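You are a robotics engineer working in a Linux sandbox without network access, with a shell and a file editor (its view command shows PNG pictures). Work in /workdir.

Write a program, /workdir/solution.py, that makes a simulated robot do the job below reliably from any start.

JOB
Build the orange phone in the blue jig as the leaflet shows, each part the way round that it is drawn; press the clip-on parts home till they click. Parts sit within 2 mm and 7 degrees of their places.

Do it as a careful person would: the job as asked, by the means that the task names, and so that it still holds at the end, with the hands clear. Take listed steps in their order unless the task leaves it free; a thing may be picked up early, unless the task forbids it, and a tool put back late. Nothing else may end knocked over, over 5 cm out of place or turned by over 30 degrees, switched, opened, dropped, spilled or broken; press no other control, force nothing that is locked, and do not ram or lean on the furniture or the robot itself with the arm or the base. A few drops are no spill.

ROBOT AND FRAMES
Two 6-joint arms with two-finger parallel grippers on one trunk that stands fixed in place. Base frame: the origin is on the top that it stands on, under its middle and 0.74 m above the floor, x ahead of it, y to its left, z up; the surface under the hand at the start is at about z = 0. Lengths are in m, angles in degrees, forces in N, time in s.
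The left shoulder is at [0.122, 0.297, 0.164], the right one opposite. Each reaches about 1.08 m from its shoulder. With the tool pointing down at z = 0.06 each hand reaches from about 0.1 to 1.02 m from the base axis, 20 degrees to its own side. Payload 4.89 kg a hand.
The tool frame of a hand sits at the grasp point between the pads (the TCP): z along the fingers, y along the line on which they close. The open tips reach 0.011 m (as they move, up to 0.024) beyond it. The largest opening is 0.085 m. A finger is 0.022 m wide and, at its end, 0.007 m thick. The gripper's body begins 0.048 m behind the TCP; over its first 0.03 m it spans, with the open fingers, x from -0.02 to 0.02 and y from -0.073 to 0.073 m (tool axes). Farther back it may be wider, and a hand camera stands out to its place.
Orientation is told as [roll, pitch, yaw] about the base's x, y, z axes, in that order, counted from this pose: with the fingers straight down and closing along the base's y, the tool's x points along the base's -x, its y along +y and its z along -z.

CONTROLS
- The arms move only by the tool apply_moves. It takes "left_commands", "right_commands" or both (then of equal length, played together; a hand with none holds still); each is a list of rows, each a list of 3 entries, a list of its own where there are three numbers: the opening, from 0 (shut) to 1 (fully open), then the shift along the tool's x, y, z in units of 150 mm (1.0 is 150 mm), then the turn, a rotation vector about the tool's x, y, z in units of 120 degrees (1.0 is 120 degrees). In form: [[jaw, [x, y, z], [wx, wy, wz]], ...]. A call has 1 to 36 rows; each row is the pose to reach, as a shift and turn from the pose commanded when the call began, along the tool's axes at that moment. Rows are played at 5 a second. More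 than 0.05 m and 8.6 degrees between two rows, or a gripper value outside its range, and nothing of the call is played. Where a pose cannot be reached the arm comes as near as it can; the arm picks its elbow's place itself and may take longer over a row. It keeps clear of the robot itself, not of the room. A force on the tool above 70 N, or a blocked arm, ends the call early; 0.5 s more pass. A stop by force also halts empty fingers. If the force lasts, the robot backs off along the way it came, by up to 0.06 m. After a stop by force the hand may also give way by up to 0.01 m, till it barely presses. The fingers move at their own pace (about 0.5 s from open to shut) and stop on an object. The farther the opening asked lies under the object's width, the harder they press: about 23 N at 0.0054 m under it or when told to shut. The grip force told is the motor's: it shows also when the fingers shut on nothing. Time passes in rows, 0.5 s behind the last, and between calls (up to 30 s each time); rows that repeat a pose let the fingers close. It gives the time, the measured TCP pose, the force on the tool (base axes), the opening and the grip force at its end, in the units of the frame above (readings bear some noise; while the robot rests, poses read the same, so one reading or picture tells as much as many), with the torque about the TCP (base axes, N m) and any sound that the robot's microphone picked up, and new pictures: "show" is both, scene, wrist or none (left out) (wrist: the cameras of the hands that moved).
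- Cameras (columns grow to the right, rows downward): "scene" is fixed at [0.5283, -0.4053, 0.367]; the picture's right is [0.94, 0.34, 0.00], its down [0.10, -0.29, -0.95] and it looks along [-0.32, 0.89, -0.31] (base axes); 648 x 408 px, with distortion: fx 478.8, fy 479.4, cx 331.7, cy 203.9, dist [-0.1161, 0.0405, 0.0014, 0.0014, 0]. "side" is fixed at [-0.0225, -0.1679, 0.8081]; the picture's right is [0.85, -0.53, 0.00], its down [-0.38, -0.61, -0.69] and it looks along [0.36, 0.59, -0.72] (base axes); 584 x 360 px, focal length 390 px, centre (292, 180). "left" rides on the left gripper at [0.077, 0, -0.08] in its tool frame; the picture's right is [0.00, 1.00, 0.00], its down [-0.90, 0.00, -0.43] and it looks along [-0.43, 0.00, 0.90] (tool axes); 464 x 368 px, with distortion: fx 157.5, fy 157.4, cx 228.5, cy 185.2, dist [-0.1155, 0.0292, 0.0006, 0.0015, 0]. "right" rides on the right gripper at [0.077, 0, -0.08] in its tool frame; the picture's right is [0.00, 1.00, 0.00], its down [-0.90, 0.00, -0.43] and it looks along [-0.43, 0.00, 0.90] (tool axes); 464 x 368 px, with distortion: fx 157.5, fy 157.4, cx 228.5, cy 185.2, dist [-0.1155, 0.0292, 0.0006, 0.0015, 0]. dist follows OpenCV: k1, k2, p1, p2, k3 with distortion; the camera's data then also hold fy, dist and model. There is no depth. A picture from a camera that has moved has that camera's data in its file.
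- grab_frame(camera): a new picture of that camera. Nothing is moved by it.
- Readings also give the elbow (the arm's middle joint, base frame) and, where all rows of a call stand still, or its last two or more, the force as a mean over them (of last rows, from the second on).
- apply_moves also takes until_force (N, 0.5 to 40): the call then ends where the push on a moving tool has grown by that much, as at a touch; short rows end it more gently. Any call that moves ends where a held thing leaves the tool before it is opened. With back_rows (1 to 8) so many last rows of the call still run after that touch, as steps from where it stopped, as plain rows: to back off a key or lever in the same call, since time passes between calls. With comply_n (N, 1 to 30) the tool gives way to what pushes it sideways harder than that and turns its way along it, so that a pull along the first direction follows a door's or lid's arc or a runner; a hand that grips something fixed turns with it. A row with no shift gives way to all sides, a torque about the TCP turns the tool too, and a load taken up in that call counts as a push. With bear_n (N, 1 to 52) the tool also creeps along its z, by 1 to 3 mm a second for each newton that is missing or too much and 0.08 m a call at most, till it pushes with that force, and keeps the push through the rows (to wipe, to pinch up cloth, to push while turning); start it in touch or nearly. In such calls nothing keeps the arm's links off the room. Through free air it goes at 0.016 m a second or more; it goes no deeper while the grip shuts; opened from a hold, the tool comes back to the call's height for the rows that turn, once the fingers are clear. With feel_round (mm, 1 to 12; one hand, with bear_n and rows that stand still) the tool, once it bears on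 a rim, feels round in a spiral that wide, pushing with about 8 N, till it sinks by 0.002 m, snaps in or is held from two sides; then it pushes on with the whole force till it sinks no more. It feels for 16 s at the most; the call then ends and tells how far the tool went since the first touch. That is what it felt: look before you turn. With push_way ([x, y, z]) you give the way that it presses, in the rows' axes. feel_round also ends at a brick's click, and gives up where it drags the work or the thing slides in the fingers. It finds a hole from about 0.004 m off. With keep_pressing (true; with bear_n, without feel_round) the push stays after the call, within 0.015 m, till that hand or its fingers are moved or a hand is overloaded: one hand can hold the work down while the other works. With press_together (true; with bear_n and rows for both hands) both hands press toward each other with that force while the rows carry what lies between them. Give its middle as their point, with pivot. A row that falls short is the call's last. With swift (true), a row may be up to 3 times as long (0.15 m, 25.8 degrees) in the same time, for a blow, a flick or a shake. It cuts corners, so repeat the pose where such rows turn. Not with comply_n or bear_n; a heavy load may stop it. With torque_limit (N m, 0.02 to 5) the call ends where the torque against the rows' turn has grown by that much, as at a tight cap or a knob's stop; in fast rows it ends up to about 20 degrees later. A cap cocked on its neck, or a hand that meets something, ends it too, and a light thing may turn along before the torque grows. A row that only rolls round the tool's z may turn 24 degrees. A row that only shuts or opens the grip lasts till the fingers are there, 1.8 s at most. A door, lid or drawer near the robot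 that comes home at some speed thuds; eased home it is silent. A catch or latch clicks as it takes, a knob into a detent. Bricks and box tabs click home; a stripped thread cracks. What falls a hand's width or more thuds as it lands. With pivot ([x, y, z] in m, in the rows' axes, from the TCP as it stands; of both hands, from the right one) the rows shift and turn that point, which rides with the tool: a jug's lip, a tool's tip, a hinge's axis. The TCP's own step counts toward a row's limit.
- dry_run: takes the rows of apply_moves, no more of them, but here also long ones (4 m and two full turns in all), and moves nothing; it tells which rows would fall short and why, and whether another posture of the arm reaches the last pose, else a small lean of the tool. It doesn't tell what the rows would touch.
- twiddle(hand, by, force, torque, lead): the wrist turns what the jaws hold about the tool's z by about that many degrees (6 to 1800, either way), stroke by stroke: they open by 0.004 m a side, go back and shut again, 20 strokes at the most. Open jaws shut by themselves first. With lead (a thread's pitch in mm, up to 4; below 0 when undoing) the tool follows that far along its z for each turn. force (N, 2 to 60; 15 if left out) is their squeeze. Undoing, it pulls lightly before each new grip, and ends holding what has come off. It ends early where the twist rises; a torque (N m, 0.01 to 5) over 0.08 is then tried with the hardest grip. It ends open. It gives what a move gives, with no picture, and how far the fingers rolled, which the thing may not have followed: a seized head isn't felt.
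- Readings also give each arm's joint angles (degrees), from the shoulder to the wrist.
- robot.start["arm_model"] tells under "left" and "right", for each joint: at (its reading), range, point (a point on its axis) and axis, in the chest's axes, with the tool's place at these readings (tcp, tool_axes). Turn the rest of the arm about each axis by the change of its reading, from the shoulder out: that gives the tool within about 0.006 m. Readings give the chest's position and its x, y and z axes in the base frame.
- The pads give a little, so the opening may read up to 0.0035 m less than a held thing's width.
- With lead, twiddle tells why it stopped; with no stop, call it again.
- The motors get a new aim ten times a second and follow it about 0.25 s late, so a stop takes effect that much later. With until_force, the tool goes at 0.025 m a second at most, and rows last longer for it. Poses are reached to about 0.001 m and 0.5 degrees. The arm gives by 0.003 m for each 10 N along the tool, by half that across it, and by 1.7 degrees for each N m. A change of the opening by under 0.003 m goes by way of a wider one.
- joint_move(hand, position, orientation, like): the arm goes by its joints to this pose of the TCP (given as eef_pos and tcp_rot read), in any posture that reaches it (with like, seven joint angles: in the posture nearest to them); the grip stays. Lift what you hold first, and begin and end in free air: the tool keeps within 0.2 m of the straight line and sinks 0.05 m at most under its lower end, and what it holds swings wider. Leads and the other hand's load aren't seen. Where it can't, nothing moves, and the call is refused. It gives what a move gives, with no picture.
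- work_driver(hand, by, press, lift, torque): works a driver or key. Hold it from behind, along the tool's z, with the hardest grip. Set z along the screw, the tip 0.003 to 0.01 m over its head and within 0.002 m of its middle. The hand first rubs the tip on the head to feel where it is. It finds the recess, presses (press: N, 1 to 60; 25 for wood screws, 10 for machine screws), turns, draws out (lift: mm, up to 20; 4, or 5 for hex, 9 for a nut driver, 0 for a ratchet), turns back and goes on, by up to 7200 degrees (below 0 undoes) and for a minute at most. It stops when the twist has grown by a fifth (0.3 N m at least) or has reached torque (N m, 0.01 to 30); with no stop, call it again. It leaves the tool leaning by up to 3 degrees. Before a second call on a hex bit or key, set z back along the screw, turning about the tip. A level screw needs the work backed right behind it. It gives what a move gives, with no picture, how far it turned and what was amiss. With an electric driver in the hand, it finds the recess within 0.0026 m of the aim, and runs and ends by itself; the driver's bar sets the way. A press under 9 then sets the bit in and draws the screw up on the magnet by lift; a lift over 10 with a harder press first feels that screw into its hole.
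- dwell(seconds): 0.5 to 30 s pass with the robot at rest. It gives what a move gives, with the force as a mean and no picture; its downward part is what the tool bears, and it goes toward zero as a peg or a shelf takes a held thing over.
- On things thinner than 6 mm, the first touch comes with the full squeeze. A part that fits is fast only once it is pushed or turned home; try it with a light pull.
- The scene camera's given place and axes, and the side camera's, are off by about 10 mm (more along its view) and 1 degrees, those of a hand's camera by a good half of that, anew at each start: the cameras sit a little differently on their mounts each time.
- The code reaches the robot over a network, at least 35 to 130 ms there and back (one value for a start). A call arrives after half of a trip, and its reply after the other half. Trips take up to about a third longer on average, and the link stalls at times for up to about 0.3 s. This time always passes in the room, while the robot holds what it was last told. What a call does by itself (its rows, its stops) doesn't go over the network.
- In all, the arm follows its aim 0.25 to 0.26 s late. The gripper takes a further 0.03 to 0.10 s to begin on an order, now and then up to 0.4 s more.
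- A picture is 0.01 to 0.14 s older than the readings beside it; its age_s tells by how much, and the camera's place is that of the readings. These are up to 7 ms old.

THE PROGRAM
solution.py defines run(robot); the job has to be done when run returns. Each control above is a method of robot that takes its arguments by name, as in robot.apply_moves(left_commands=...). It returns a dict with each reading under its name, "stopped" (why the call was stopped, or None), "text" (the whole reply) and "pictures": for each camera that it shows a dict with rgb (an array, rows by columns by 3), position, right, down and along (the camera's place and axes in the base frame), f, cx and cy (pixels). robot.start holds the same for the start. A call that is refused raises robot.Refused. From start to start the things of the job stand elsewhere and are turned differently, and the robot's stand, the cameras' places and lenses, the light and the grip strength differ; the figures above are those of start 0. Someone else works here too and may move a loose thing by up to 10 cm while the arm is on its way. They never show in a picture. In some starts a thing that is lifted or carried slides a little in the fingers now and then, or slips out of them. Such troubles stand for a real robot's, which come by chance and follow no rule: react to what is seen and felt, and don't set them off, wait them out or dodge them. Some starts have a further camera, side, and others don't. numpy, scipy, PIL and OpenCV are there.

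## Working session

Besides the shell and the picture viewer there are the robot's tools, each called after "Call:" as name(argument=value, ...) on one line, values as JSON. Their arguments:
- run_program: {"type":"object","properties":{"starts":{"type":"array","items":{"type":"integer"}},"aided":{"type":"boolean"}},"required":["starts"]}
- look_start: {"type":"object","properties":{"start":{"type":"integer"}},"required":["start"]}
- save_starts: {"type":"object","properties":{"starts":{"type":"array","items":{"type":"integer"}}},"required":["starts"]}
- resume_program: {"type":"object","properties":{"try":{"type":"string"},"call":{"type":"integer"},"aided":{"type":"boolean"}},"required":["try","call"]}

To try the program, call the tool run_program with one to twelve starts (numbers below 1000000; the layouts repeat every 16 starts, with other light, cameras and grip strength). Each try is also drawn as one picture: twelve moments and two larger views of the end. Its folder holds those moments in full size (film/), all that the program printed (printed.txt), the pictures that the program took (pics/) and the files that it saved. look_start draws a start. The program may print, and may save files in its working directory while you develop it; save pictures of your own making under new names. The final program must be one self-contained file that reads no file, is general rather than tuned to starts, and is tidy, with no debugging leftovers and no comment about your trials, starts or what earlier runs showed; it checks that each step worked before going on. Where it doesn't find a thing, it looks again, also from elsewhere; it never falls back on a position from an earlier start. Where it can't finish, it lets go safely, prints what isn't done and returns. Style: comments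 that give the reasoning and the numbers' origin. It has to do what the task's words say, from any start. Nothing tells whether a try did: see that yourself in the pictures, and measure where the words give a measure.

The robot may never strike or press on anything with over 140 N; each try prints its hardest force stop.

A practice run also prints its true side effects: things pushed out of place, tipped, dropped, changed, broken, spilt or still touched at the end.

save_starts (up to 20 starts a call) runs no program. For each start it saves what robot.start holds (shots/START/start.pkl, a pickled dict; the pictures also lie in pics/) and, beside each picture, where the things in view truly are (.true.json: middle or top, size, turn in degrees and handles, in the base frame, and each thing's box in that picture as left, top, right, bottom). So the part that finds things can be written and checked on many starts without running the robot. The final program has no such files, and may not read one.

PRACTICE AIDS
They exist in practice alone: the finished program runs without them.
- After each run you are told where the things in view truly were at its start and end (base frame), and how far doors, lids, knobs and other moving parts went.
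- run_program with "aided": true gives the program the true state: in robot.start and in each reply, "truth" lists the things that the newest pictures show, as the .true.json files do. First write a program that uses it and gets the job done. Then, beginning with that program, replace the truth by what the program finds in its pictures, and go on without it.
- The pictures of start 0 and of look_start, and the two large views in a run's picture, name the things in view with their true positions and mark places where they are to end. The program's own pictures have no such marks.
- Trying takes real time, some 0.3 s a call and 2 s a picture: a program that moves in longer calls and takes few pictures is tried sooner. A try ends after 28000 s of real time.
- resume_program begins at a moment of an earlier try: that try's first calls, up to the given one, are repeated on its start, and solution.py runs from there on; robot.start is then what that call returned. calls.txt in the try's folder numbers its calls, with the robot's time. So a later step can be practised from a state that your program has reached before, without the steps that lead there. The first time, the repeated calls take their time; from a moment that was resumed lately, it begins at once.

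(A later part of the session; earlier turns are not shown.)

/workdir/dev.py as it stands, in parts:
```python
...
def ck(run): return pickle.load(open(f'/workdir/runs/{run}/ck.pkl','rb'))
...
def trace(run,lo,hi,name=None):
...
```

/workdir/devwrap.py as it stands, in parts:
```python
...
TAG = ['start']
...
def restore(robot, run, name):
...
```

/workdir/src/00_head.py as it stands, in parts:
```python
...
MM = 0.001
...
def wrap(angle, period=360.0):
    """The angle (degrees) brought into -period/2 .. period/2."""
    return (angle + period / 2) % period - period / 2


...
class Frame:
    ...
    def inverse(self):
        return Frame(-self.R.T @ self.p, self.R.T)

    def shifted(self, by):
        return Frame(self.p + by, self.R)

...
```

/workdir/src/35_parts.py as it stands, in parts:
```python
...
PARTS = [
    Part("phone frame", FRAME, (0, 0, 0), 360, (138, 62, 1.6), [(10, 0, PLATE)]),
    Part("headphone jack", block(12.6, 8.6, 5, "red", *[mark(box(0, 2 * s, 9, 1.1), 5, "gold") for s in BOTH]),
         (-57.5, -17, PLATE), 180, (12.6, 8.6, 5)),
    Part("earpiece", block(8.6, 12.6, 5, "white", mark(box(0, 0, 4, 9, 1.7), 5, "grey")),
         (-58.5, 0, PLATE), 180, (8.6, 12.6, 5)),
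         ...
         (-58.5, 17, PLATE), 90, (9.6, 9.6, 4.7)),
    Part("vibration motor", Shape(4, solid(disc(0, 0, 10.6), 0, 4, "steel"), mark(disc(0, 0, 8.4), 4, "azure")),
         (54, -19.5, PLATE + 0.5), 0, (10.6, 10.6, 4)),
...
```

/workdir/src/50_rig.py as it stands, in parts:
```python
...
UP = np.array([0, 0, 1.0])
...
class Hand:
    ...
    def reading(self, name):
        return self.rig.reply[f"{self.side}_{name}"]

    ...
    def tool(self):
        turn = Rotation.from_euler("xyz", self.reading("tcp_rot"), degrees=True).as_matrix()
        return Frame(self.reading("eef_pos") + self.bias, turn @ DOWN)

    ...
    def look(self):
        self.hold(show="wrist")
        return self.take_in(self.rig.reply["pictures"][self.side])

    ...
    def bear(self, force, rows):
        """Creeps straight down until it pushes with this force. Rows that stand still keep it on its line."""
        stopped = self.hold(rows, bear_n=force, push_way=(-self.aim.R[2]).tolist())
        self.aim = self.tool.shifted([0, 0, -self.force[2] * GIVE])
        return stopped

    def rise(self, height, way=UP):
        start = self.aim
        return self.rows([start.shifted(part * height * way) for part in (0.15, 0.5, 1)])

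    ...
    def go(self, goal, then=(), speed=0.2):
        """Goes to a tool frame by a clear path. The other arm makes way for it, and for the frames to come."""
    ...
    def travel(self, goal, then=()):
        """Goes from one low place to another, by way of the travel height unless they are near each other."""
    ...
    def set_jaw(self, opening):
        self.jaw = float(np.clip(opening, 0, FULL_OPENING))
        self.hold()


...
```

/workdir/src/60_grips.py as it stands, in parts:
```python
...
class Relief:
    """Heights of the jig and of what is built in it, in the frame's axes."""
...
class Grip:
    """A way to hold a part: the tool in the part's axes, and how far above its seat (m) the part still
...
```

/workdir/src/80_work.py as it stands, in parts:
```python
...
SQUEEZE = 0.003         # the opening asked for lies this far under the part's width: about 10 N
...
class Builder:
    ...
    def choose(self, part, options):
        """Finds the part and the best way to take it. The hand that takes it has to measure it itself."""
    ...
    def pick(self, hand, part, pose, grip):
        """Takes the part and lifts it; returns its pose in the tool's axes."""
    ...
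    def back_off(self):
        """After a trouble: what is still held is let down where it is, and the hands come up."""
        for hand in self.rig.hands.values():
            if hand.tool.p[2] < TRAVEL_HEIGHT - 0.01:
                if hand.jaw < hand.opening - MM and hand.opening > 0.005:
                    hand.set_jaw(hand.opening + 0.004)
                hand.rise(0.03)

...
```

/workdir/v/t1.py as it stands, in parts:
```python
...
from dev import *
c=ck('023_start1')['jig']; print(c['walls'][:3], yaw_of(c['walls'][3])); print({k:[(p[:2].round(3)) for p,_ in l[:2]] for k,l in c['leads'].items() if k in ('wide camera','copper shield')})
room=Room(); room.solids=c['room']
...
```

```bash
cd /workdir; cat src/70_find.py src/80_work.py
```

```text
# ----------------------------------------------------------------------------------------------
# Finding the jig and the parts
# ----------------------------------------------------------------------------------------------
CLOSE = 0.135                           # the nearest view that keeps the fingertips 0.04 m over the bench
PEDESTAL = 0.007
LEVELS = np.array([0, 6, 13]) * MM      # what parts lie on: the bench, a tray, a pedestal in a tray


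def agreement(compared):
    return np.mean([c.explained for c in compared])


def measure(views, part, point, yaw, levels):
    """The pose of a part that the first view shows at this point (on SEARCH_LEVEL) with about this yaw,
    and how well the views agree with it. It lies near one of these levels."""
    shape, eye = part.shape, views[0].camera.p
    free, long = "xyzZ" if part.symmetry else "xyz", shape.reach > 0.02
    tries = []
    for foot in levels:
        top = eye + (point - eye) * (eye[2] - foot - shape.level) / (eye[2] - point[2])
        for flip in (0, 180) if part.symmetry == 360 else (0,):
            guess = Frame(top - shape.level * UP, turn_z(yaw + flip))
            tries.append(fit(views, shape, guess, free, SOFTS if long else SOFTS[1:]))
    pose, compared = max(tries, key=lambda result: agreement(result[1]))
    if long:
        # A long part may lie with one end on the edge of a tray or of the jig.
        leaning, also = fit(views, shape, pose, "xyzXYZ")
        if leaning.tilt > 1.5 and agreement(also) > agreement(compared) + 0.02:
            pose, compared = leaning, also
    return pose, agreement(compared)


def covers(shape, centre, yaw, point):
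    """Whether the point lies on a shape with this centre and yaw, or within 3 mm of it."""
    return np.all(np.abs((point - centre) @ turn_z(yaw))[:2] < np.abs(shape.points[:, :2]).max(0) + 3 * MM)


class Finder:
    """Knows the bench from the hand cameras' pictures."""

    def __init__(self, rig):
        self.rig = rig
        self.overview = [hand.take_in(rig.reply["pictures"][side]) for side, hand in rig.hands.items()]
        self.side_wall, self.back_wall, self.leaflet = survey_room(rig.room, self.overview, 0.015)
        self.jig, self.leads, self.wanted = None, {}, list(PARTS)

    def survey(self, spacing=0.19, shift=0.0):
        """Views of the whole bench, from the side wall to 1.1 m from it; beyond that lies another job."""
        columns = self.side_wall - np.arange(0.13 + shift, 1.1, spacing)
        rows = np.arange(0.15 + shift / 2, self.back_wall - 0.05, spacing)
        views = []
        for point in [np.array([x, y, 0]) for i, y in enumerate(columns) for x in rows[::(-1) ** i]]:
            x, y, _ = self.leaflet.inverse()(point)
            if x < 0 or abs(y) > 0.21:
                views.append(self.rig.look_at(point, 1.25 * spacing))
        return [view for view in views if view]

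    def hits(self, views, shape, symmetry):
        """Where the views show something like the shape, the likeliest first: (score, point, yaw)."""
        found = []
        for view in views:
            for score, point, yaw in search(view, shape, symmetry, count=4):
                # Slanted views show the sides too, which the search does not draw.
                score -= 0.15 * (np.linalg.norm((point - view.camera.p)[:2]) / view.camera.p[2]) ** 2
                if score > 0.1 and self.side_wall - point[1] < 1.15 and not self.rig.room.hides(view.camera.p, point):
                    found.append((score, point, yaw))
        found.sort(key=lambda hit: -hit[0])
        return [hit for i, hit in enumerate(found) if all(np.linalg.norm(hit[1] - other[1]) > 0.02 for other in found[:i])]

    def sort_out(self, views):
        """For each part still wanted, the places to look for it. A place goes first to the part most like it."""
        hits = [(hit, part) for part in self.wanted for hit in self.hits(views, part.shape, part.symmetry)
                if not covers(FRAME, self.jig.p, self.jig.yaw, hit[1])]
        taken, leads = {}, {part: [] for part in self.wanted}
        for (score, point, yaw), part in sorted(hits, key=lambda entry: -entry[0][0]):
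            if part not in taken and not any(covers(other.shape, *place, point) for other, place in taken.items()):
                taken[part] = (point, yaw)
                leads[part].insert(0, (point, yaw))
            elif score > 0.25:
                leads[part].append((point, yaw))
        return leads

    def start(self):
        """Finds the jig and measures the bench's height by a touch on its pad, then both cameras' mounts."""
        for shift in (0.0, 0.09):
            self.overview += self.survey(shift=shift)
            for _, point, _ in self.hits(self.overview, JIG, 360)[:2]:
                view = self.rig.look_at(point, 0.2)
                found = self.hits([view], JIG, 360) if view else []
                if found and self.take_jig(view, *found[0][1:]):
                    self.side_wall, self.back_wall, self.leaflet = survey_room(self.rig.room, self.overview, 0.006)
                    self.leads = self.sort_out(self.overview[2:])
                    return
        raise Trouble("the jig is not to be seen")

    def take_jig(self, view, point, yaw):
        """Whether the jig is here. Its red arrow tells the camera end; the mount may still be 0.01 m off."""
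        ends = [Frame([*point[:2], 0.008], turn_z(yaw + turn)) for turn in (0, 180)]
        redness = [np.percentile(tint(view.plan(end @ Frame([-0.088, 0, 0]), (24, 24), MM)[0])[..., 0], 95) for end in ends]
        print("  jig ends", np.round(redness, 2))
        if max(redness) < 0.2:
            return False
        self.jig = Frame([*point[:2], 0], ends[int(np.argmax(redness))].R)
        for hand in self.rig.hands.values():
            self.touch_pad(hand)
            self.jig = self.calibrate(hand)
            hand.phone = self.jig.shifted(JIG_PAD * MM * UP)
        return True

    def touch_pad(self, hand):
        hand.jaw = 0.0
        tools = [self.jig @ nip_frame([x, 0, JIG_PAD * MM + 0.008], closing, 0, 0.0) for x in (0, 0.04, -0.04) for closing in (0, 90, 180, 270)]
        tools = [tool for tool, gap in zip(tools, hand.room_for(tools)) if gap > MARGIN]
        if tools:
            tool = min(tools, key=lambda tool: abs(wrap(tool.yaw - hand.tool.yaw)))
            hand.travel(tool.shifted(0.02 * UP))
            hand.look()
            hand.go(tool)
            hand.bear(2, 20)
            hand.bear(3, 4)
            hand.bench = hand.tool.p[2] - fingertip(0) - JIG_PAD * MM
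            print(f"  {hand.side} touch {hand.bench / MM:.2f} {hand.force}")
            hand.rise(0.02)

    def calibrate(self, hand):
        """Turning the hand between the views tells the camera's offset from the jig's."""
        views = []
        for index, roll in enumerate((-150, -90, -30, 30, 90, 150)):
            yaw = SIDE[hand.side] * (posture(hand.side, [tool_frame(self.jig.p, 0)])[2][0] + roll)
            point = self.jig([(-0.04, 0.04, 0)[index % 3], 0, 0.01])
            view = self.rig.look_at(point, (0.15, 0.19)[index % 2], yaw=yaw, hands=[hand])
            views += [view] if view else []
        pose, explained = calibrate(views, JIG, Frame([*self.jig.p[:2], hand.bench], self.jig.R))
        hand.mount.known = True
        print(f"  {hand.side} mount", (hand.mount.error.p / MM).round(2), turn_of(hand.mount.error.R).round(2),
              (pose.p / MM).round(2), round(pose.yaw, 2), np.round(explained, 2))
        return pose

    def whereabouts(self, part, last_seen):
        """Places to look for a part, ever more widely: (point, yaw)."""
        leads = ([last_seen] if last_seen else []) + self.leads[part][:3]
        yield from leads[:1]
        if leads:
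            # It may have been moved by 0.1 m. The fingers hide one side, so the hand looks twice.
            first = self.rig.look_at(leads[0][0], 0.21)
            second = first and self.rig.look_at(leads[0][0], 0.21, yaw=first.tool.yaw, hands=[self.rig.hands[first.side]])
            yield from self.sort_out([view for view in (first, second) if view])[part][:2]
        yield from leads[1:]
        for spacing, shift in ((0.19, 0.09), (0.14, 0.0)):
            self.leads = self.sort_out(self.survey(spacing, shift))
            yield from self.leads[part][:4]

    def recognise(self, view, part, point):
        """The best hit for the part in a close view, at the point or elsewhere, that no other part fits better."""
        on_jig = covers(JIG, self.jig.p, self.jig.yaw, point)
        for near in (point, None):
            for score, found, yaw in search(view, part.shape, part.symmetry, near, any_ground=on_jig and near is not None):
                if score < 0.25 or self.rig.room.hides(view.camera.p, found):
                    continue
                rivals = [(other.name, round(float(hit[0]), 2)) for other in self.wanted if other is not part
                          for hit in search(view, other.shape, other.symmetry, found, 1)
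                          if hit[0] > 0.3 and covers(other.shape, *hit[1:], found)]
                print(f"  hit {score:.2f} at {found[:2].round(3)} near {near is not None} rivals {rivals}")
                if all(rival < score for _, rival in rivals):
                    return found, yaw
        return None

    def inspect(self, hand, part, point):
        """The part's pose and the view of it from above, if close views show it at or near this point."""
        distance = CLOSE + 0.4 * part.shape.reach
        for _ in range(2):
            first = self.rig.look_at(point, distance, hands=[hand])
            hit = first and self.recognise(first, part, point)
            if not hit:
                return None
            point, there = hit[0], np.linalg.norm(hit[0] - point) < 0.03
            if there:
                break
        # A second view from 30 degrees to the side gives the height.
        ray = unit(first.camera.p - point)
        aside = first.tool.R[:, 1] * (-1 if ray @ first.tool.R[:, 1] > 0 else 1)
        second = self.rig.look_at(point, distance, unit(ray + 0.58 * aside), hands=[hand])
        if not second:
            return None
        on_phone = covers(FRAME, self.jig.p, self.jig.yaw, point)
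        levels = hand.phone.p[2] + part.place.p[2] + np.array([0, 3, 7]) * MM if on_phone else hand.bench + LEVELS
        pose, agreed = measure([first, second], part, *hit, levels)
        print(f"  seen", (pose.p / MM).round(1), f"{pose.yaw:.1f} tilt {pose.tilt:.1f} agreed {agreed:.2f}")
        return (pose, first) if agreed > 0.2 else None


# ----------------------------------------------------------------------------------------------
# Building the phone
# ----------------------------------------------------------------------------------------------
PLAY = 0.003            # between each open pad and the part
SQUEEZE = 0.003         # the opening asked for lies this far under the part's width: about 10 N


def turned(pose, part):
    """The poses that look the same as this one, each with the cost of preferring it."""
    return [(pose @ Frame(R=turn_z(turn)), 0.5 * bool(turn)) for turn in range(0, 360, part.symmetry or 30)]


def cluttered(view, tool, width, on_bench):
    """The share of the ground under the open fingers that bears something, or is a tray's raised edge."""
    share = 0.0
    for side in BOTH:
        under = tool([0, side * (width / 2 + PLAY + 0.004), fingertip(width)])
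        image, valid = view.plan(Frame(under, turn_z(tool.yaw)), (13, 5), 2 * MM)
        strange = strangeness((image @ COLOUR_AXES).transpose(2, 0, 1)) > 35 ** 2
        share += np.mean(valid & (strange | on_bench & (tint(image)[..., 0] > -0.17))) / 2
    return share


class Builder:
    def __init__(self, rig, finder):
        self.rig, self.finder, self.built = rig, finder, []
        self.last_seen, self.failed = None, []

    def plans(self, part, pose, options, hands, view=None):
        """Ways to bring the part from this pose to its place, best first: (cost, hand, pose, grip)."""
        found = []
        for hand in hands:
            seat, above = hand.phone @ part.place, pose.p[2] - hand.bench
            # Of the turns that look alike, the one nearest to the seat's keeps the part as it was laid out.
            start = min((alike for alike, _ in turned(pose, part)), key=lambda alike: abs(wrap(alike.yaw - seat.yaw)))
            alikes = turned(start, part)
            for grip in options:
                opening = grip.width + 2 * PLAY
                tools = [alike @ grip.tool for alike, _ in alikes] + [seat @ grip.tool]
                gaps = np.minimum(hand.room_for(tools, opening), hand.room_for([t.shifted(0.04 * UP) for t in tools], opening))
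                for (alike, cost), tool, gap in zip(alikes, tools, np.minimum(gaps, gaps[-1])):
                    if gap > MARGIN / 2 and tool.tilt < 36 and grip.under < above - 0.6 * MM:
                        cost += grip.cost + 40 * max(0, 0.02 - gap) + 0.3 * np.linalg.norm(tool.p - hand.tool.p)
                        cost += 8 * cluttered(view, tool, grip.width, above < 3 * MM) if view else 0
                        cost += sum(3 * abs(tool.R[:, 1] @ bad.R[:, 1]) ** 4 + 2 * (tool.R[:, 0] @ bad.R[:, 0] > 0.98)
                                    for bad in self.failed if np.linalg.norm(bad.p - tool.p) < 0.03)
                        found.append((cost + abs(wrap(tool.yaw - hand.tool.yaw)) / 900, hand, alike, grip))
        return sorted(found, key=lambda plan: plan[0])

    def choose(self, part, options):
        """Finds the part and the best way to take it. The hand that takes it has to measure it itself."""
        for point, yaw in self.finder.whereabouts(part, self.last_seen):
            rough = Frame([*point[:2], LEVELS[-1]], turn_z(yaw))
            hands = [hand for _, hand, _, _ in self.plans(part, rough, options, self.rig.hands.values())]
            hands += sorted(self.rig.hands.values(), key=lambda hand: -SIDE[hand.side] * point[1])
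            for hand in dict.fromkeys(hands):
                seen = self.finder.inspect(hand, part, point)
                if not seen:
                    break
                pose, view = seen
                point = np.array([*pose.p[:2], SEARCH_LEVEL])
                self.last_seen = (point, pose.yaw)
                plans = self.plans(part, pose, options, [hand], view)
                if plans:
                    return plans[0][1:]
            else:
                raise Trouble("no hand can take it from there to its place")
        return None

    def pick(self, hand, part, pose, grip):
        """Takes the part and lifts it; returns its pose in the tool's axes."""
        tool, out = pose @ grip.tool, pose.R[:, 2]
        self.failed.append(tool)
        hand.jaw = grip.width + 2 * PLAY
        hand.travel(tool.shifted(0.018 * out), [tool])
        now, compared = fit([hand.look()], part.shape, pose, "xy", SOFTS[1:])
        print(f"  hover {(pose.inverse() @ now).p / MM} expl {agreement(compared):.2f}")
        if agreement(compared) < 0.1 or np.linalg.norm(now.p - pose.p) > 0.003:
            self.failed.pop()
            raise Trouble("it is no longer where it was seen")
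        # An arm's height reading may be 1.5 mm off in places, which is more than a grip can spare. So the
        # open fingers, whose tips stand a little higher, first feel for the floor beside a level part.
        foot = fingertip(grip.width) - fingertip(hand.opening) - grip.under
        above = pose.p[2] - hand.bench
        floors = [foot, foot + PEDESTAL - part.shape.sag] if 0.01 < above < 0.016 else [foot]
        feel = pose.tilt < 0.1 and above < 0.016
        heights = (0.010, 0.003, -floors[-1], -floors[-1] - 0.0025) if feel else (0.010, 0.003, 0, 0)
        hand.rows([tool.shifted(height * out) for height in heights], until_force=8)
        reached = (hand.tool.p - tool.p) @ out
        miss = min((reached + floor for floor in floors), key=abs)
        print(f"  floor {miss / MM:.2f} reached {reached / MM:.1f} {hand.force}")
        if feel and abs(miss) < 0.002 and (hand.force[2] > 1.5 or miss < 0):
            pose, tool = pose.shifted(miss * UP), tool.shifted(miss * UP)
        elif reached > 0.001:
            raise Trouble("the fingers met something beside it")
        hand.rows([tool])
        hand.settle(tool, (0.8, 0.6, 0.25))
        # Closing centres the part between the pads and turns it square to them.
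        held, wanted = hand.tool.inverse() @ pose, grip.tool.inverse()
        held = Frame([held.p[0], wanted.p[1], held.p[2]], wanted.R)
        hand.set_jaw(max(grip.width - SQUEEZE, 0.0062))
        print(f"  grip c{grip.closing} l{grip.lean} short {grip.short / MM:.1f} {hand.side}: w {(hand.opening - grip.width) / MM:.1f} f {hand.reading('gripper_force')} {hand.force}")
        self.confirm(hand, grip)
        stopped = hand.rise(0.025, out)
        if stopped:
            raise Trouble(f"it did not come up: {stopped}")
        self.confirm(hand, grip)
        self.failed.pop()
        return held

    def confirm(self, hand, grip):
        """A held part keeps the pads within about 1 mm of its width."""
        if not -1.2 * MM < hand.opening - grip.width < 1.8 * MM:
            raise Trouble(f"the fingers stand {hand.opening / MM:.1f} mm apart instead of {grip.width / MM:.1f}")

    def in_hand(self, hand, part, grip, held):
        view = hand.look()
        free = "yx"[grip.closing // 90 % 2] if part.shape.reach < 0.02 else "xyzXYZ"
        pose, (compared,) = fit([view], part.shape, view.tool @ held, free, (0.6 * MM, 0.0))
        change = (view.tool @ held).inverse() @ pose
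        print(f"  in hand {change.p / MM} {turn_of(change.R).round(1)} expl {compared.explained:.2f} w {(hand.opening - grip.width) / MM:.1f} f {hand.reading('gripper_force')}")
        return view.tool.inverse() @ pose

    def place(self, hand, part, grip, held):
        seat = hand.phone @ part.place
        tool, hover = seat @ held.inverse(), part.shape.height + MM
        hand.travel(tool.shifted((hover + 0.012) * UP), [tool])
        self.confirm(hand, grip)
        self.in_hand(hand, part, grip, held)
        hand.go(tool.shifted((hover + MM) * UP))
        hand.settle(tool.shifted(hover * UP), (0.3, 0.3, 0.8))
        self.confirm(hand, grip)
        self.last_seen = (np.array([*seat.p[:2], SEARCH_LEVEL]), seat.yaw)
        hand.bear(2, int(1500 * hover) + 5)
        if hand.force[2] < 0.8:
            hand.bear(2, 5)
        print(f"  down {(seat.inverse() @ hand.tool @ held).p / MM} {hand.force} {hand.sounds}")
        hand.set_jaw(grip.width + 0.003)
        hand.rise(hover + 0.012)

    def check(self, hand, part):
        seat = hand.phone @ part.place
        view = self.rig.look_at(seat([0, 0, part.shape.level]), CLOSE + 0.3 * part.shape.reach, hands=[hand])
        phone, whole = fit([view], assembly(self.built + [part]), hand.phone, "xyZ", SOFTS[1:])
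        moved = hand.phone.inverse() @ phone
        seat = phone @ part.place
        pose, (compared,) = fit([view], part.shape, seat, "xyZ" if part.symmetry else "xy", SOFTS[1:])
        change = seat.inverse() @ pose
        print(f"  placed {change.p[:2] / MM} {change.yaw:.1f} expl {compared.explained:.2f}; phone {moved.p[:2] / MM} {moved.yaw:.2f} expl {agreement(whole):.2f} {hand.sounds}")
        return phone

    def press(self, hand, part, relief):
        for spot in part.presses:
            options = [(cost, hand.phone @ tool) for cost, tool in press_tools(part, spot, relief)]
            gaps = hand.room_for([tool for _, tool in options], 0.0)
            _, tool = min(((cost + abs(wrap(tool.yaw - hand.tool.yaw)) / 300, tool) for (cost, tool), gap in zip(options, gaps) if gap > MARGIN), key=lambda option: option[0])
            hand.jaw = 0.0
            hand.travel(tool.shifted(0.018 * UP), [tool])
            hand.go(tool.shifted(0.006 * UP))
            hand.settle(tool.shifted(0.005 * UP), (0.7, 0.7, 1))
            line = ""
            for force in (2, 6, 12, 20, 30, 45):
                hand.bear(force, 13 if force == 2 else 4)
                line += f" {hand.force[2]:.0f}N:{(hand.tool.p - tool.p)[2] / MM:.2f}{hand.sounds or ''}"
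                if hand.sounds[-1:] == ["snap"] or force >= 30 and part.name not in ("back cover", "camera cover"):
                    break
            print("  press" + line)
            hand.rise(0.02)

    def back_off(self):
        """After a trouble: what is still held is let down where it is, and the hands come up."""
        for hand in self.rig.hands.values():
            if hand.tool.p[2] < TRAVEL_HEIGHT - 0.01:
                if hand.jaw < hand.opening - MM and hand.opening > 0.005:
                    hand.set_jaw(hand.opening + 0.004)
                hand.rise(0.03)

    def build(self, part):
        """Brings one part home, trying again from wherever it then is. Returns whether it worked."""
        relief = Relief(self.built)
        options = grips(part, relief)
        self.last_seen, self.failed = None, []
        for _ in range(4):
            try:
                plan = self.choose(part, options)
                if not plan:
                    print(f"  the {part.name} is not to be found")
                    return False
                hand, pose, grip = plan
                hand.sounds = []
                held = self.pick(hand, part, pose, grip)
                try:
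                    self.in_hand(hand, part, grip, held)
                    self.place(hand, part, grip, held)
                except Trouble:
                    self.last_seen = (np.array([*hand.tool.p[:2], SEARCH_LEVEL]), 0.0)
                    raise
                phone = self.check(hand, part)
                if part is PARTS[0]:
                    hand.phone, hand.other.phone = phone, self.check(hand.other, part)
                self.press(hand, part, relief)
                self.built.append(part)
                self.finder.wanted.remove(part)
                return True
            except Trouble as trouble:
                print(f"  {part.name}: {trouble}")
                self.back_off()
        return False
```

```bash
cd /workdir; cat dev.py devwrap.py e_main.py build.sh lib.py fake.py truth_util.py
```

```text
from lib import *
from PIL import Image
def save(name,im,scale=1,interp=cv2.INTER_CUBIC):
    im=np.clip(im,0,255).astype(np.uint8)
    if scale!=1: im=cv2.resize(im,None,fx=scale,fy=scale,interpolation=interp)
    Image.fromarray(im).save('/workdir/v/'+name+'.png')
def tile(ims,cols,pad=2):
    h=max(i.shape[0] for i in ims)+pad; w=max(i.shape[1] for i in ims)+pad
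    rows=(len(ims)+cols-1)//cols
    out=np.zeros((rows*h,cols*w,3),np.float32)
    for k,i in enumerate(ims):
        if i.ndim==2: i=np.repeat(i[...,None],3,2)
        out[k//cols*h:k//cols*h+i.shape[0],k%cols*w:k%cols*w+i.shape[1]]=i
    return out
def label(im,text,at=(2,12),col=(255,255,0),s=0.4):
    im=np.ascontiguousarray(np.clip(im,0,255).astype(np.uint8)); cv2.putText(im,text,at,0,s,col,1,cv2.LINE_AA); return im
def startof(s): return pickle.load(open(f'/workdir/shots/{s}/start.pkl','rb'))
def views_of(path,mounts=None,tags=None):
    mounts=mounts or {s:Mount() for s in SIDE}
    out=[]
    for tag,side,r in pickle.load(open(path,'rb')):
        if tags is None or tag in tags:
            v=View(r['pictures'][side],mounts[side],side,r[side+'_gripper_width']); v.tag=tag; v.reply=r; out.append(v)
    return out
def mount9():
    m=Mount(); m.error=Frame(np.array([3.42,-8.44,2.32])*MM,turn_by([-0.17,-0.04,-0.36])); m.known=True
    return {'right':m,'left':Mount()}
def ortho(V,F,size,st,n=6,steep=0.0,power=2):
    g=[]
    for v in V:
        d=unit(v.camera.p-F.p)@F.R[:,2]
        g.append(v.grain(F.p) if d>steep else 1)
    idx=np.argsort(g)[:n]
    acc=np.zeros((*size,3));W=np.zeros(size)
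    for i in idx:
        if g[i]>=1: continue
        im,ok=V[i].plan(F,size,st); w=ok/(g[i]*1e3)**power
        acc+=im*w[...,None];W+=w
    return acc/(W[...,None]+1e-9)
def crop(v,p,r=0.015,out=200):
    c=v.project(np.array(p)); d=np.linalg.norm(np.array(p)-v.camera.p)
    half=max(np.abs(v.project(np.array(p)+r*v.camera.R[:,:2].T)-c).max(),6)
    s=out/2/half
    M=np.array([[s,0,out/2-s*c[0]],[0,s,out/2-s*c[1]]])
    return cv2.warpAffine(v.image,M,(out,out),flags=cv2.INTER_CUBIC)
P9={'jack':(0.273,-0.345,.018),'earpiece':(0.335,-0.345,.018),'finger':(0.397,-0.344,.017),'selfie':(0.459,-0.344,.018),
       'copper':(0.459,-0.282,.017),'motor':(0.397,-0.282,.018),'camcover':(0.335,-0.283,.018),'speaker':(0.273,-0.283,.018),
       'maincam':(0.272,-0.221,.018),'square':(0.334,-0.221,.017),'pedestal':(0.397,-0.221,.013),'wide':(0.458,-0.22,.018),
       'card':(0.147,-0.117,.004),'port':(0.282,0.143,.016)}
def gridded(im,st,every=5,gain=1):
    """im rows along x, cols along y -> shown with x to the right, y up"""
    im=np.clip(im.transpose(1,0,2)[::-1]*gain,0,255).astype(np.uint8).copy(); H,W=im.shape[:2]
    px=lambda x:(W-1)/2+x*MM/st; py=lambda y:(H-1)/2-y*MM/st
    for x in range(-120,121,every):
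        for y in range(-120,121,every):
            c=(int(round(px(x))),int(round(py(y))))
            if 0<=c[0]<W and 0<=c[1]<H: cv2.circle(im,c,1,(0,255,255) if x%10==0 and y%10==0 else (255,255,255),-1 )
        if x%10==0: im=label(im,str(x),(int(px(x))-8,H-3),s=0.35); im=label(im,str(x),(1,int(py(x))+4),s=0.35)
    return im
def sweep(V,F,size,st,zs,n=8):
    g=[v.grain(F.p) if unit(v.camera.p-F.p)[2]>0.6 else 1 for v in V]; idx=[i for i in np.argsort(g)[:n] if g[i]<1.0e-3]
    out=[]
    for z in zs:
        ims=[];oks=[]
        for i in idx:
            im,ok=V[i].plan(Frame([*F.p[:2],z],F.R),size,st); im=np.log(im+10); im=cv2.GaussianBlur(im,(0,0),0.3e-3/st)-cv2.GaussianBlur(im,(0,0),1e-3/st); ims.append(im*ok[...,None])
        out.append((np.sum(ims,0)**2).sum()/(np.array(ims)**2).sum()/len(idx))
    return zs[np.argmax(out)],max(out),len(idx)
def loadviews(run,tag=None,final=True):
    out=[]; fh=open(f'/workdir/runs/{run}/views.pkl','rb'); E=[]
    while True:
        try: E.append(pickle.load(fh))
        except EOFError: break
    mounts={}
    for e in E:
        m=mounts.setdefault(e['side'],Mount()); m.error=Frame(*e['mount']); m.known=True
    try:
        for side,h in list(ck(run).values())[-1]['hands'].items(): mounts.setdefault(side,Mount()).error=Frame(*h['mount'])
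    except FileNotFoundError: pass
    for e in E:
        if tag is None or e['tag']==tag or e['tag'] in (tag if isinstance(tag,(list,tuple)) else ()):
            pic=dict(e['pic']); pic['rgb']=cv2.imdecode(pic['rgb'],1)
            v=View(pic,mounts[e['side']],e['side'],e['opening']); v.tag=e['tag']; v.by=e['by']; v.time=e['time']; out.append(v)
    return out
def ck(run): return pickle.load(open(f'/workdir/runs/{run}/ck.pkl','rb'))
def rundir(n): return glob.glob(f'/workdir/runs/{n:03d}_*')[0].split('/')[-1]
BY={p.name:p for p in PARTS}
def replies(run):
    fh=open(f'/workdir/runs/{run}/replies.pkl','rb'); E=[]
    while True:
        try: E.append(pickle.load(fh))
        except EOFError: return E
def trace(run,lo,hi,name=None):
    for n,tag,kw,r in replies(run):
        if lo<=n<=hi:
            side='left' if 'left_commands' in kw else 'right'; rows=kw.get(side+'_commands',[])
            T=Frame(r[side+'_eef_pos'],Rotation.from_euler('xyz',r[side+'_tcp_rot'],degrees=True).as_matrix()@DOWN)
            tr=r.get('truth') or []; tr=tr.get('things',tr) if isinstance(tr,dict) else tr
            t=[t for t in tr if t['name'].endswith(name or tag)]
            rel=f"rel {(T.inverse()(t[0]['centre'])*1e3).round(1)} yaw {wrap(t[0]['yaw']-T.yaw):.0f} tilt {t[0].get('tilt')}" if t else ''
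            print(n,side[0],len(rows),{k:v for k,v in kw.items() if 'commands' not in k and k!='push_way'},f"t{r['time_s']:.1f}",(T.p*1e3).round(1),f"w{r[side+'_gripper_width']*1e3:.1f} f{r[side+'_gripper_force']}",np.array(r[side+'_force']),rel,(r['stopped'] or '')[:16])

import pickle, time
np.set_printoptions(suppress=True, linewidth=200, precision=3)
LOG = []
_take_in = Hand.take_in
def _logged(self, picture):
    import sys
    f = sys._getframe(1); names = []
    while f and len(names) < 5: names.append(f.f_code.co_name); f = f.f_back
    pic = dict(picture); pic['rgb'] = cv2.imencode('.png', np.asarray(picture['rgb'], np.uint8))[1]
    entry = dict(tag=TAG[0], by=names, side=self.side, opening=self.opening, pic=pic, mount=(self.mount.error.p, self.mount.error.R), time=self.rig.reply['time_s'])
    with open('views.pkl', 'ab') as fh: pickle.dump(entry, fh)
    return _take_in(self, picture)
Hand.take_in = _logged
TAG = ['start']

CALLS = [0]; SHOW_ODD = True
class Counting:
    def __init__(self, robot): self._r = robot; self.start = robot.start; self.Refused = robot.Refused
    def __getattr__(self, name):
        def call(**kw):
            CALLS[0] += 1
            r = getattr(self._r, name)(**kw)
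            with open('replies.pkl', 'ab') as fh: pickle.dump((CALLS[0], TAG[0], kw, {k: v for k, v in r.items() if k not in ('pictures', 'text')}), fh)
            odd = [l for l in r['text'].splitlines() if not l.startswith(('time_s', 'left_', 'right_', 'chest')) and 'joints allow' not in l and 'as much as was asked' not in l]
            if odd and SHOW_ODD: print('   >>', CALLS[0], ' / '.join(odd)[:300])
            return r
        return call
def checkpoint(name, builder):
    rig = builder.rig
    st = dict(calls=CALLS[0], built=[p.name for p in builder.built], room=rig.room.solids, jig=(builder.finder.jig.p, builder.finder.jig.R),
              leads={p.name: l for p, l in builder.finder.leads.items()}, walls=(builder.finder.side_wall, builder.finder.back_wall, builder.finder.leaflet.p, builder.finder.leaflet.R),
              hands={s: dict(mount=(h.mount.error.p, h.mount.error.R), bench=h.bench, phone=(h.phone.p, h.phone.R), bias=h.bias, jaw=h.jaw, aim=(h.aim.p, h.aim.R)) for s, h in rig.hands.items()})
    try: allst = pickle.load(open('ck.pkl', 'rb'))
    except FileNotFoundError: allst = {}
    allst[name] = st; pickle.dump(allst, open('ck.pkl', 'wb')); print(f'== {name}: call {CALLS[0]} t {rig.reply["time_s"]:.0f} cpu {time.process_time():.0f}')
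def restore(robot, run, name):
    st = pickle.load(open(f'/workdir/runs/{run}/ck.pkl', 'rb'))[name]; CALLS[0] = st['calls']
    rig = Rig(Counting(robot)); finder = Finder.__new__(Finder); finder.rig = rig; finder.jig = Frame(*st['jig']); rig.room.solids = st['room']
    finder.side_wall, finder.back_wall = st['walls'][:2]; finder.leaflet = Frame(*st['walls'][2:]); finder.overview = []
    for s, d in st['hands'].items():
        h = rig.hands[s]; h.mount.error = Frame(*d['mount']); h.mount.known = True; h.bench = d['bench']; h.phone = Frame(*d['phone']); h.bias = d['bias']; h.jaw = d['jaw']; h.aim = Frame(*d['aim'])
    b = Builder(rig, finder); b.built = [p for p in PARTS if p.name in st['built']]
    finder.wanted = [p for p in PARTS if p not in b.built]; finder.leads = {p: st['leads'][p.name] for p in finder.wanted}
    return b

RESUME = None
def run(robot):
    if RESUME: b = restore(robot, *RESUME)
    else:
        rig = Rig(Counting(robot)); finder = Finder(rig); TAG[0] = 'survey'; finder.start(); b = Builder(rig, finder); checkpoint('jig', b)
    bad = []
    for part in [p for p in PARTS if p not in b.built]:
        TAG[0] = part.name
        if not b.build(part): bad.append(part.name)
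        checkpoint(part.name, b)
        if len(bad) > 1 or PARTS[0] not in b.built: break
    print('\n' * 3000 + 'NOT DONE', bad)
#!/bin/bash
# build.sh [extra files]: solution.py = src + extras
cd /workdir; cat src/[0-9]*.py "$@" > solution.py; python3 -m py_compile solution.py
import glob
for _f in sorted(glob.glob('/workdir/src/[0-9]*.py')): exec(compile(open(_f).read(),_f,'exec'))
import pickle,json,sys,time
np.set_printoptions(suppress=True,linewidth=200,precision=4)
from dev import *
class Fake:
    class Refused(Exception): pass
    def __init__(s,start): s.start=start; s.st=dict(start); s.calls=0; s.nrows=0
    def apply_moves(s,**kw):
        s.st=dict(s.st); s.calls+=1
        for side in SIDE:
            rows=kw.get(side+'_commands')
            if rows:
                s.nrows+=len(rows)
                T=Frame(s.st[side+'_eef_pos'],Rotation.from_euler('xyz',s.st[side+'_tcp_rot'],degrees=True).as_matrix()@DOWN)
                last=Frame()
                for j,p,w in rows:
                    F=Frame(np.array(p)*.15,turn_by(np.array(w)*120)); d=last.inverse()@F; last=F
                    assert np.linalg.norm(d.p)<=0.05 and np.linalg.norm(turn_of(d.R))<=8.6
                T=T@F; s.st[side+'_eef_pos']=T.p; s.st[side+'_tcp_rot']=Rotation.from_matrix(T.R@DOWN).as_euler('xyz',degrees=True); s.st[side+'_gripper_width']=j*0.085
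        s.st['stopped']=None; s.st['text']=''
        return s.st
import json,glob
def load(s):
    th={}
    for f in glob.glob(f'shots/{s}/pics/*.true.json'):
        for t in json.load(open(f))['things']:
            th[t['name']]=t
    return th
```

```bash
cd /workdir; ls runs | tail -8; ls runs/023_start9; grep -n -B12 -A3 "left the tool" runs/023_start9/printed.txt | cut -c1-220 | head -120
```

```text
022_start2
022_start3
022_start4
022_start5
022_start6
022_start7
023_start1
023_start9
calls.txt
ck.pkl
film
film.png
pics
printed.txt
replies.pkl
solution.py
views.pkl
35-  in hand [ 0.    -0.011 -0.   ] [-0. -0.  0.] expl 0.15 w 0.3 f 16.6
36-  in hand [ 0.    -0.384 -0.   ] [ 0. -0. -0.] expl 0.04 w 0.3 f 8.7
37-  down [ 0.016 -0.131  1.079] [ 0.08 -0.78  1.26] []
38-  placed [-0.092  0.012] 0.3 expl 0.89; phone [ 0.39  -0.036] -0.06 expl 0.70 []
39-  press 1N:0.16 5N:-0.04 11N:-0.24 18N:-0.44 28N:-0.64
40-== earpiece: call 242 t 420 cpu 41
41-  hit 0.69 at [ 0.461 -0.343] near True rivals []
42-  seen [ 460.4 -343.2   12.6] -0.6 tilt 0.0 agreed 0.75
43-  hover [-0.214  0.235  0.   ] expl 0.64
44-  floor -0.51 reached -9.7 [-3.2 -0.3  5.6]
45-  grip c0 l0 short 0.0 left: w 0.4 f 8.3 [0.56 0.22 0.72]
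46-  in hand [ 0.    -0.317  0.   ] [ 0. -0. -0.] expl 0.87 w 0.4 f 8.7
47:   >> 266 stopped in row 1 (left hand): the held thing left the tool; the commanded pose is now the measured one
48:  selfie camera: the left arm was stopped on its way: stopped in row 1 (left hand): the held thing left the tool; the commanded pose is now the measured one
49-  hit 0.70 at [0.357 0.065] near False rivals [('main camera', 0.45)]
50-  hit 0.76 at [0.357 0.069] near True rivals [('main camera', 0.39)]
51-  seen [357.3  69.5  -0.8] -0.4 tilt 0.0 agreed 0.59
--
80-  in hand [ 0.    -0.211  0.   ] [ 0.  0. -0.] expl 0.86 w 0.2 f 9.6
81-  in hand [ 0.    -0.208  0.   ] [-0. -0.  0.] expl 0.76 w 0.2 f 8.8
82-  down [0.323 0.133 1.046] [ 0.05 -0.59  0.87] []
83-  placed [0.371 0.116] -1.9 expl 0.38; phone [0.629 0.124] -0.11 expl 0.64 []
84-  press 1N:-0.09 6N:-0.29 11N:-0.39 19N:-0.59 28N:-0.89
85-== loudspeaker: call 400 t 615 cpu 51
86-  hit 0.68 at [0.185 0.184] near True rivals []
87-  seen [184.7 184.3  12.5] -86.2 tilt 0.0 agreed 0.86
88-  hover [ 0.052 -0.075  0.   ] expl 0.82
89-  floor 0.01 reached -6.8 [ 0.9 -0.3  1. ]
90-  grip c270 l0 short 0.0 right: w 0.1 f 7.0 [-0.12 -0.02  0.13]
91-  in hand [ 0.538 -0.287  0.534] [ 0.9 -0.1 -0. ] expl 0.79 w 0.1 f 6.8
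92:   >> 417 stopped in row 5 (right hand): the held thing left the tool; the commanded pose is now the measured one
93:  main board: the right arm was stopped on its way: stopped in row 5 (right hand): the held thing left the tool; the commanded pose is now the measured one
94-  hit 0.65 at [0.221 0.13 ] near True rivals []
95-  seen [219.7 131.6   5.3] -89.2 tilt 0.0 agreed 0.84
96-  hover [-0.027 -0.366  0.   ] expl 0.86
97-  floor 0.15 reached 0.5 [-1.7 -0.6  3.7]
98-  grip c270 l0 short 0.0 right: w -0.6 f 4.9 [-0.1  -2.37 11.18]
99:   >> 434 stopped in row 3 (right hand): the held thing left the tool; the commanded pose is now the measured one
100:  main board: it did not come up: stopped in row 3 (right hand): the held thing left the tool; the commanded pose is now the measured one
101-  hit 0.64 at [0.221 0.133] near True rivals []
102-  seen [220.5 131.4   5.5] -89.2 tilt 0.0 agreed 0.80
103-  hover [0.194 0.378 0.   ] expl 0.80
--
106-  hit 0.53 at [0.219 0.133] near True rivals []
107-  seen [220.7 131.7   5.3] -89.2 tilt 0.0 agreed 0.82
108-  hover [0.013 0.169 0.   ] expl 0.85
109-  floor -0.46 reached 0.4 [-0.1 -0.5  4.5]
110-  main board: the right hand does not come to rest at [0.221 0.132 0.026]
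111-== main board: call 462 t 702 cpu 58
112-  hit 0.60 at [0.282 0.144] near True rivals []
113-  seen [281.9 143.5  12.3] -91.7 tilt 0.0 agreed 0.77
114-  hover [-0.186  0.09   0.   ] expl 0.68
115-  floor 0.16 reached -5.6 [ 1.7 -1.7  4.9]
116-  grip c180 l-12 short 0.0 right: w 0.2 f 9.2 [-0.07  0.04  0.11]
117-  in hand [ 0.     0.027 -0.   ] [ 0. -0.  0.] expl 0.69 w 0.2 f 9.5
118:   >> 488 stopped in row 7 (right hand): the held thing left the tool; the commanded pose is now the measured one
119:  port board: the right arm was stopped on its way: stopped in row 7 (right hand): the held thing left the tool; the commanded pose is now the measured one
120-  the port board is not to be found
121-== port board: call 584 t 922 cpu 104
122-
```

```bash
cd /workdir; python3 -c "
from dev import *
trace('023_start9',257,268,'selfie camera'); print()
trace('023_start9',409,419,'main board'); print()
trace('023_start9',479,490,'port board')
" | cut -c1-200
```

```text
257 l 1 {} t439.9 [ 459.7 -344.5   38.9] w16.1 f0.1 [ 0.2 -0.4  0.6] rel [ 0.2 -0.4 22.9] yaw -90 tilt 0 
258 l 1 {} t440.8 [ 459.7 -344.4   38.9] w16.1 f0.0 [ 0.4  0.2 -0.5] rel [ 0.2 -0.3 22.9] yaw -90 tilt 0 
259 l 1 {} t441.5 [ 458.9 -343.5   40.4] w16.1 f0.0 [0.8 0.7 0. ] rel [ 1.   0.6 24.4] yaw -90 tilt 0 
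260 l 1 {} t442.4 [ 460.  -343.5   39.1] w16.1 f0.0 [-0.8 -0.4  0.2] rel [-0.1  0.6 23.1] yaw -90 tilt 0 
261 l 1 {} t443.3 [ 459.9 -344.5   39.2] w10.0 f8.3 [ 2.  -0.3  1. ] rel [-1.  -0.4 23.2] yaw -90 tilt 2 
262 l 3 {} t444.5 [ 459.2 -343.7   63.9] w10.0 f8.9 [ 0.2  0.7 -0.3] rel [-0.3  0.4 23.9] yaw -90 tilt 2 
263 l 1 {'show': 'wrist'} t445.3 [ 459.3 -343.8   63.8] w10.0 f8.7 [ 0.3 -0.4  0.1] rel [-0.4  0.3 23.8] yaw -90 tilt 2 
264 l 2 {} t446.4 [ 460.  -344.    81.4] w10.0 f8.8 [0.7 0.  0.1] rel [-1.1  0.1 23.4] yaw -90 tilt 2 
265 l 11 {} t449.3 [348.   -6.1  78. ] w6.0 f0.1 [-0.7  0.4  0.2] rel [  2.  -16.2  56. ] yaw -94 tilt 2 
266 l 1 {} t450.1 [347.9  -6.   78.2] w6.0 f0.0 [ 0.4 -0.7  0.6] rel [  7.8 -75.   75.2] yaw 179 tilt 0 stopped in row 1
267 l 4 {} t451.7 [270.9 -11.4  67.3] w6.0 f0.0 [0.2 0.2 0.7] rel [ 84.7 -80.8  64.3] yaw 179 tilt 0 
268 l 1 {'show': 'wrist'} t452.5 [271.2 -11.3  67.4] w6.0 f0.0 [-0.4 -0.1  0.5] rel [ 84.5 -80.7  64.3] yaw 179 tilt 0 

409 r 1 {'show': 'wrist'} t633.9 [184.2 183.8  50.1] w59.0 f0.0 [-0.1 -0.1 -0.6] rel [-0.3 -0.8 35.1] yaw 0 tilt 0 
410 r 4 {'until_force': 8} t636.0 [184.5 183.6  25.1] w59.0 f0.0 [ 0.9 -0.3  1. ] rel [-0.4 -0.5 10.1] yaw 0 tilt 0 stopped in row 4
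411 r 1 {} t636.8 [184.3 184.3  31.2] w59.0 f0.1 [-0.7  0.2  0.8] rel [ 0.3 -0.6 16.2] yaw 0 tilt 0 
412 r 1 {} t637.6 [185.6 184.3  32. ] w59.0 f0.1 [-0.6 -0.3  0.1] rel [ 0.2  0.6 17. ] yaw 0 tilt 0 
413 r 1 {} t638.6 [185.6 184.3  31.9] w52.9 f7.0 [ 0.6 -0.2  0.8] rel [ 0.3  0.6 16.9] yaw 0 tilt 1 
414 r 3 {} t639.8 [185.  184.8  55.8] w52.9 f7.2 [-1.1 -0.3  0.1] rel [-0.2  0.  16.8] yaw 0 tilt 1 
415 r 1 {'show': 'wrist'} t640.6 [184.9 184.7  55.6] w52.9 f6.8 [ 0.1  0.2 -0.1] rel [-0.3 -0.1 16.6] yaw 0 tilt 1 
416 r 2 {} t641.6 [184.9 184.2  79.6] w52.9 f6.9 [-0.6 -0.8  0.6] rel [ 0.2 -0.1 16.6] yaw 0 tilt 1 
417 r 9 {} t643.2 [234.5 110.3  82.1] w49.6 f0.1 [-0.7  0.1  0.9] rel [-21.4  13.4  74.4] yaw -2 tilt 0 stopped in row 5
418 r 4 {} t644.8 [234.6 193.8  88.3] w49.6 f0.0 [-0.2  0.1  0.5] rel [61.  16.9 80.5] yaw -1 tilt 0 
419 r 1 {'show': 'wrist'} t645.5 [234.7 193.9  88.2] w49.6 f0.0 [-0.3 -0.6  0.5] rel [61.4 17.  80.2] yaw -1 tilt 0 

479 r 1 {} t721.5 [285.8 143.6  38.1] w25.9 f0.0 [-0.8 -0.1 -0.1] rel [ 8.5 -0.7 21.8] yaw 90 tilt 0 
480 r 1 {} t722.3 [286.8 143.5  38. ] w25.9 f0.1 [ 0.1  0.2 -0.7] rel [ 9.5 -0.6 21.5] yaw 90 tilt 0 
481 r 1 {} t723.1 [285.4 143.9  36.7] w25.9 f0.1 [ 0.   0.3 -0.4] rel [ 7.8 -1.  20.5] yaw 90 tilt 0 
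482 r 1 {} t723.9 [285.5 143.9  36.8] w25.9 f0.1 [ 0.5 -0.2  0.2] rel [ 7.9 -1.  20.6] yaw 90 tilt 0 
483 r 1 {} t724.7 [286.2 142.9  37.5] w25.9 f0.1 [0.6 0.2 0.3] rel [ 8.8 -0.  21.1] yaw 90 tilt 0 
484 r 1 {} t725.7 [285.5 143.2  37.3] w20.0 f9.2 [ 0.8  0.3 -0.6] rel [ 9.  -0.3 20.9] yaw 90 tilt 0 
485 r 3 {} t726.9 [284.9 143.1  63.5] w20.0 f9.6 [-0.5  1.1 -0.2] rel [ 9.5 -0.2 21. ] yaw 90 tilt 0 
486 r 1 {'show': 'wrist'} t727.7 [285.  143.2  63.4] w20.0 f9.5 [-0.2 -0.6  0.2] rel [ 9.5 -0.3 20.9] yaw 90 tilt 0 
487 r 2 {} t728.8 [286.2 143.   81.3] w20.0 f8.9 [-0.1  0.3 -0.4] rel [ 8.7 -0.1 20.9] yaw 90 tilt 0 
488 r 9 {} t730.6 [314.4 -14.1  77.4] w19.2 f0.2 [0.8 0.7 0.7] rel [-26.2  58.9  79. ] yaw 83 tilt 25 stopped in row 7
489 r 4 {} t732.1 [397.7 -17.8  78.5] w16.9 f0.0 [ 0.9 -0.8 -0.4] rel [41.4 62.3 72.5] yaw 83 tilt 25 
490 r 1 {'show': 'wrist'} t732.9 [397.4 -17.8  78.5] w16.9 f0.1 [ 0.   0.3 -0.6] rel [41.3 62.3 72.5] yaw 83 tilt 25 
```

```bash
cd /workdir
python3 - <<'E'
import re
s=open('/workdir/devwrap.py').read()
s+='''
import builtins
_LOGF = open('log.txt', 'a')
def print(*a, **k):
    builtins.print(*a, file=_LOGF, flush=True)
def say(*a):
    builtins.print(*a); print(*a)
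def true_thing(rig, name):
    tr = rig.reply.get('truth') or []; tr = tr.get('things', tr) if isinstance(tr, dict) else tr
    t = [t for t in tr if t['name'].endswith(name)]
    return t[0] if t else None
def rel(hand, name):
    t = true_thing(hand.rig, name)
    return f"rel {(hand.tool.inverse()(t['centre']) * 1e3).round(1)} yaw {wrap(t['yaw'] - hand.tool.yaw):.0f} tilt {t.get('tilt')}" if t else 'no truth'
'''
open('/workdir/devwrap.py','w').write(s)
s=open('/workdir/e_main.py').read()
s=s.replace("print('\\n' * 3000 + 'NOT DONE', bad)","say('NOT DONE', bad)")
open('/workdir/e_main.py','w').write(s)
E
cat > e_grip.py <<'E'

def run(robot):
    global SQUEEZE
    b = restore(robot, '023_start9', 'earpiece'); relief = Relief(b.built)
    BY = {p.name: p for p in PARTS}
    for name, depth, squeeze in (('selfie camera', 8, 3), ('vibration motor', 8, 3), ('loudspeaker', 8, 3), ('main board', 6, 3), ('port board', 6, 3),
                                 ('wide camera', 8, 3), ('main camera', 8, 3), ('battery', 8, 3)):
        part = BY[name]; TAG[0] = name; SQUEEZE = squeeze * MM; b.last_seen = None
        try:
            options = [Grip(part, relief, c, 0, 0, depth * MM) for c in (0, 90, 180, 270) if part.sides[c // 90 % 2] < 0.07]
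            hand, pose, grip = b.choose(part, options)
            held = b.pick(hand, part, pose, grip)
            home = hand.aim
            print(name, 'lifted', rel(hand, name), hand.opening, hand.reading('gripper_force'))
            over = (hand.phone @ part.place @ held.inverse()).shifted(0.03 * UP)
            for k in range(2):
                hand.travel(over); hand.look(); print('   over', rel(hand, name), hand.opening, hand.reading('gripper_force'))
                hand.travel(home); hand.look(); print('   home', rel(hand, name), hand.opening, hand.reading('gripper_force'))
            hand.go(home.shifted(-0.02 * UP)); hand.bear(2, 10); hand.set_jaw(grip.width + 0.006); hand.rise(0.03)
        except Exception as e:
            print('  !!', name, repr(e)); b.back_off()
E
./build.sh devwrap.py e_grip.py; python3 -c "
from dev import *
print({k:v['calls'] for k,v in ck('023_start9').items()}); print({k:v['calls'] for k,v in ck('023_start1').items()})"
```

```text
{'jig': 83, 'phone frame': 136, 'headphone jack': 187, 'earpiece': 242, 'selfie camera': 300, 'vibration motor': 352, 'loudspeaker': 400, 'main board': 462, 'port board': 584}
{'jig': 80, 'phone frame': 123, 'headphone jack': 157, 'earpiece': 198, 'selfie camera': 235, 'vibration motor': 274, 'loudspeaker': 314, 'main board': 353, 'port board': 403, 'wide camera': 492, 'main camera': 533, 'square shield': 592, 'card reader': 624, 'copper shield': 726}
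```

Call:
resume_program(try="023_start9", call=242, aided=true)

```text
start 9: the program ran to its end; ended at 801 s after 284 calls; force stops 0; side effects: none; picture: runs/024_start9/film.png
truly, at the start (base frame, m): phone frame middle [0.18, 0.311, 0.017], turned -87.0 degrees; earpiece middle [0.335, -0.345, 0.016], turned -91.0 degrees; selfie camera middle [0.459, -0.344, 0.016], turned -91.0 degrees; headphone jack middle [0.273, -0.345, 0.016], turned -90.0 degrees; loudspeaker middle [0.273, -0.283, 0.016], turned -86.0 degrees; vibration motor middle [0.397, -0.282, 0.015], turned -88.0 degrees; green main board middle [0.185, 0.184, 0.015], turned -86.0 degrees; blue port board middle [0.282, 0.143, 0.015], turned -92.0 degrees; teal battery middle [0.273, 0.353, 0.016], turned -84.0 degrees; fingerprint reader middle [0.397, -0.344, 0.015], turned -92.0 degrees; main camera middle [0.272, -0.221, 0.016], turned -91.0 degrees; wide camera middle [0.458, -0.22, 0.016], turned -88.0 degrees; square shield middle [0.334, -0.221, 0.015], turned -92.0 degrees; copper shield middle [0.459, -0.282, 0.015], turned -93.0 degrees; card reader middle [0.147, -0.117, 0.002], turned 81.0 degrees; orange link strip middle [0.376, 0.172, 0.013], turned -85.0 degrees
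truly, at the end (base frame, m): phone frame middle [0.33, -0.065, 0.02], turned -90.0 degrees; selfie camera middle [0.459, -0.344, 0.016], turned -89.0 degrees; loudspeaker middle [0.272, -0.283, 0.016], turned -85.0 degrees; vibration motor middle [0.398, -0.282, 0.015], turned -88.0 degrees; green main board middle [0.301, 0.018, 0.018], turned -89.0 degrees; blue port board middle [0.284, 0.143, 0.015], turned -91.0 degrees; teal battery middle [0.274, 0.354, 0.016], turned -83.0 degrees; fingerprint reader middle [0.398, -0.343, 0.015], turned -92.0 degrees; main camera middle [0.272, -0.222, 0.016], turned -90.0 degrees; wide camera middle [0.458, -0.218, 0.016], turned -86.0 degrees; square shield middle [0.334, -0.22, 0.015], turned -92.0 degrees; copper shield middle [0.459, -0.281, 0.015], turned -93.0 degrees; card reader middle [0.147, -0.117, 0.002], turned 81.0 degrees; orange link strip middle [0.376, 0.172, 0.013], turned -85.0 degrees; large bracket middle [0.216, -0.109, 0.005], turned 96.0 degrees; small bracket middle [0.116, -0.069, 0.005], turned 90.0 degrees
```

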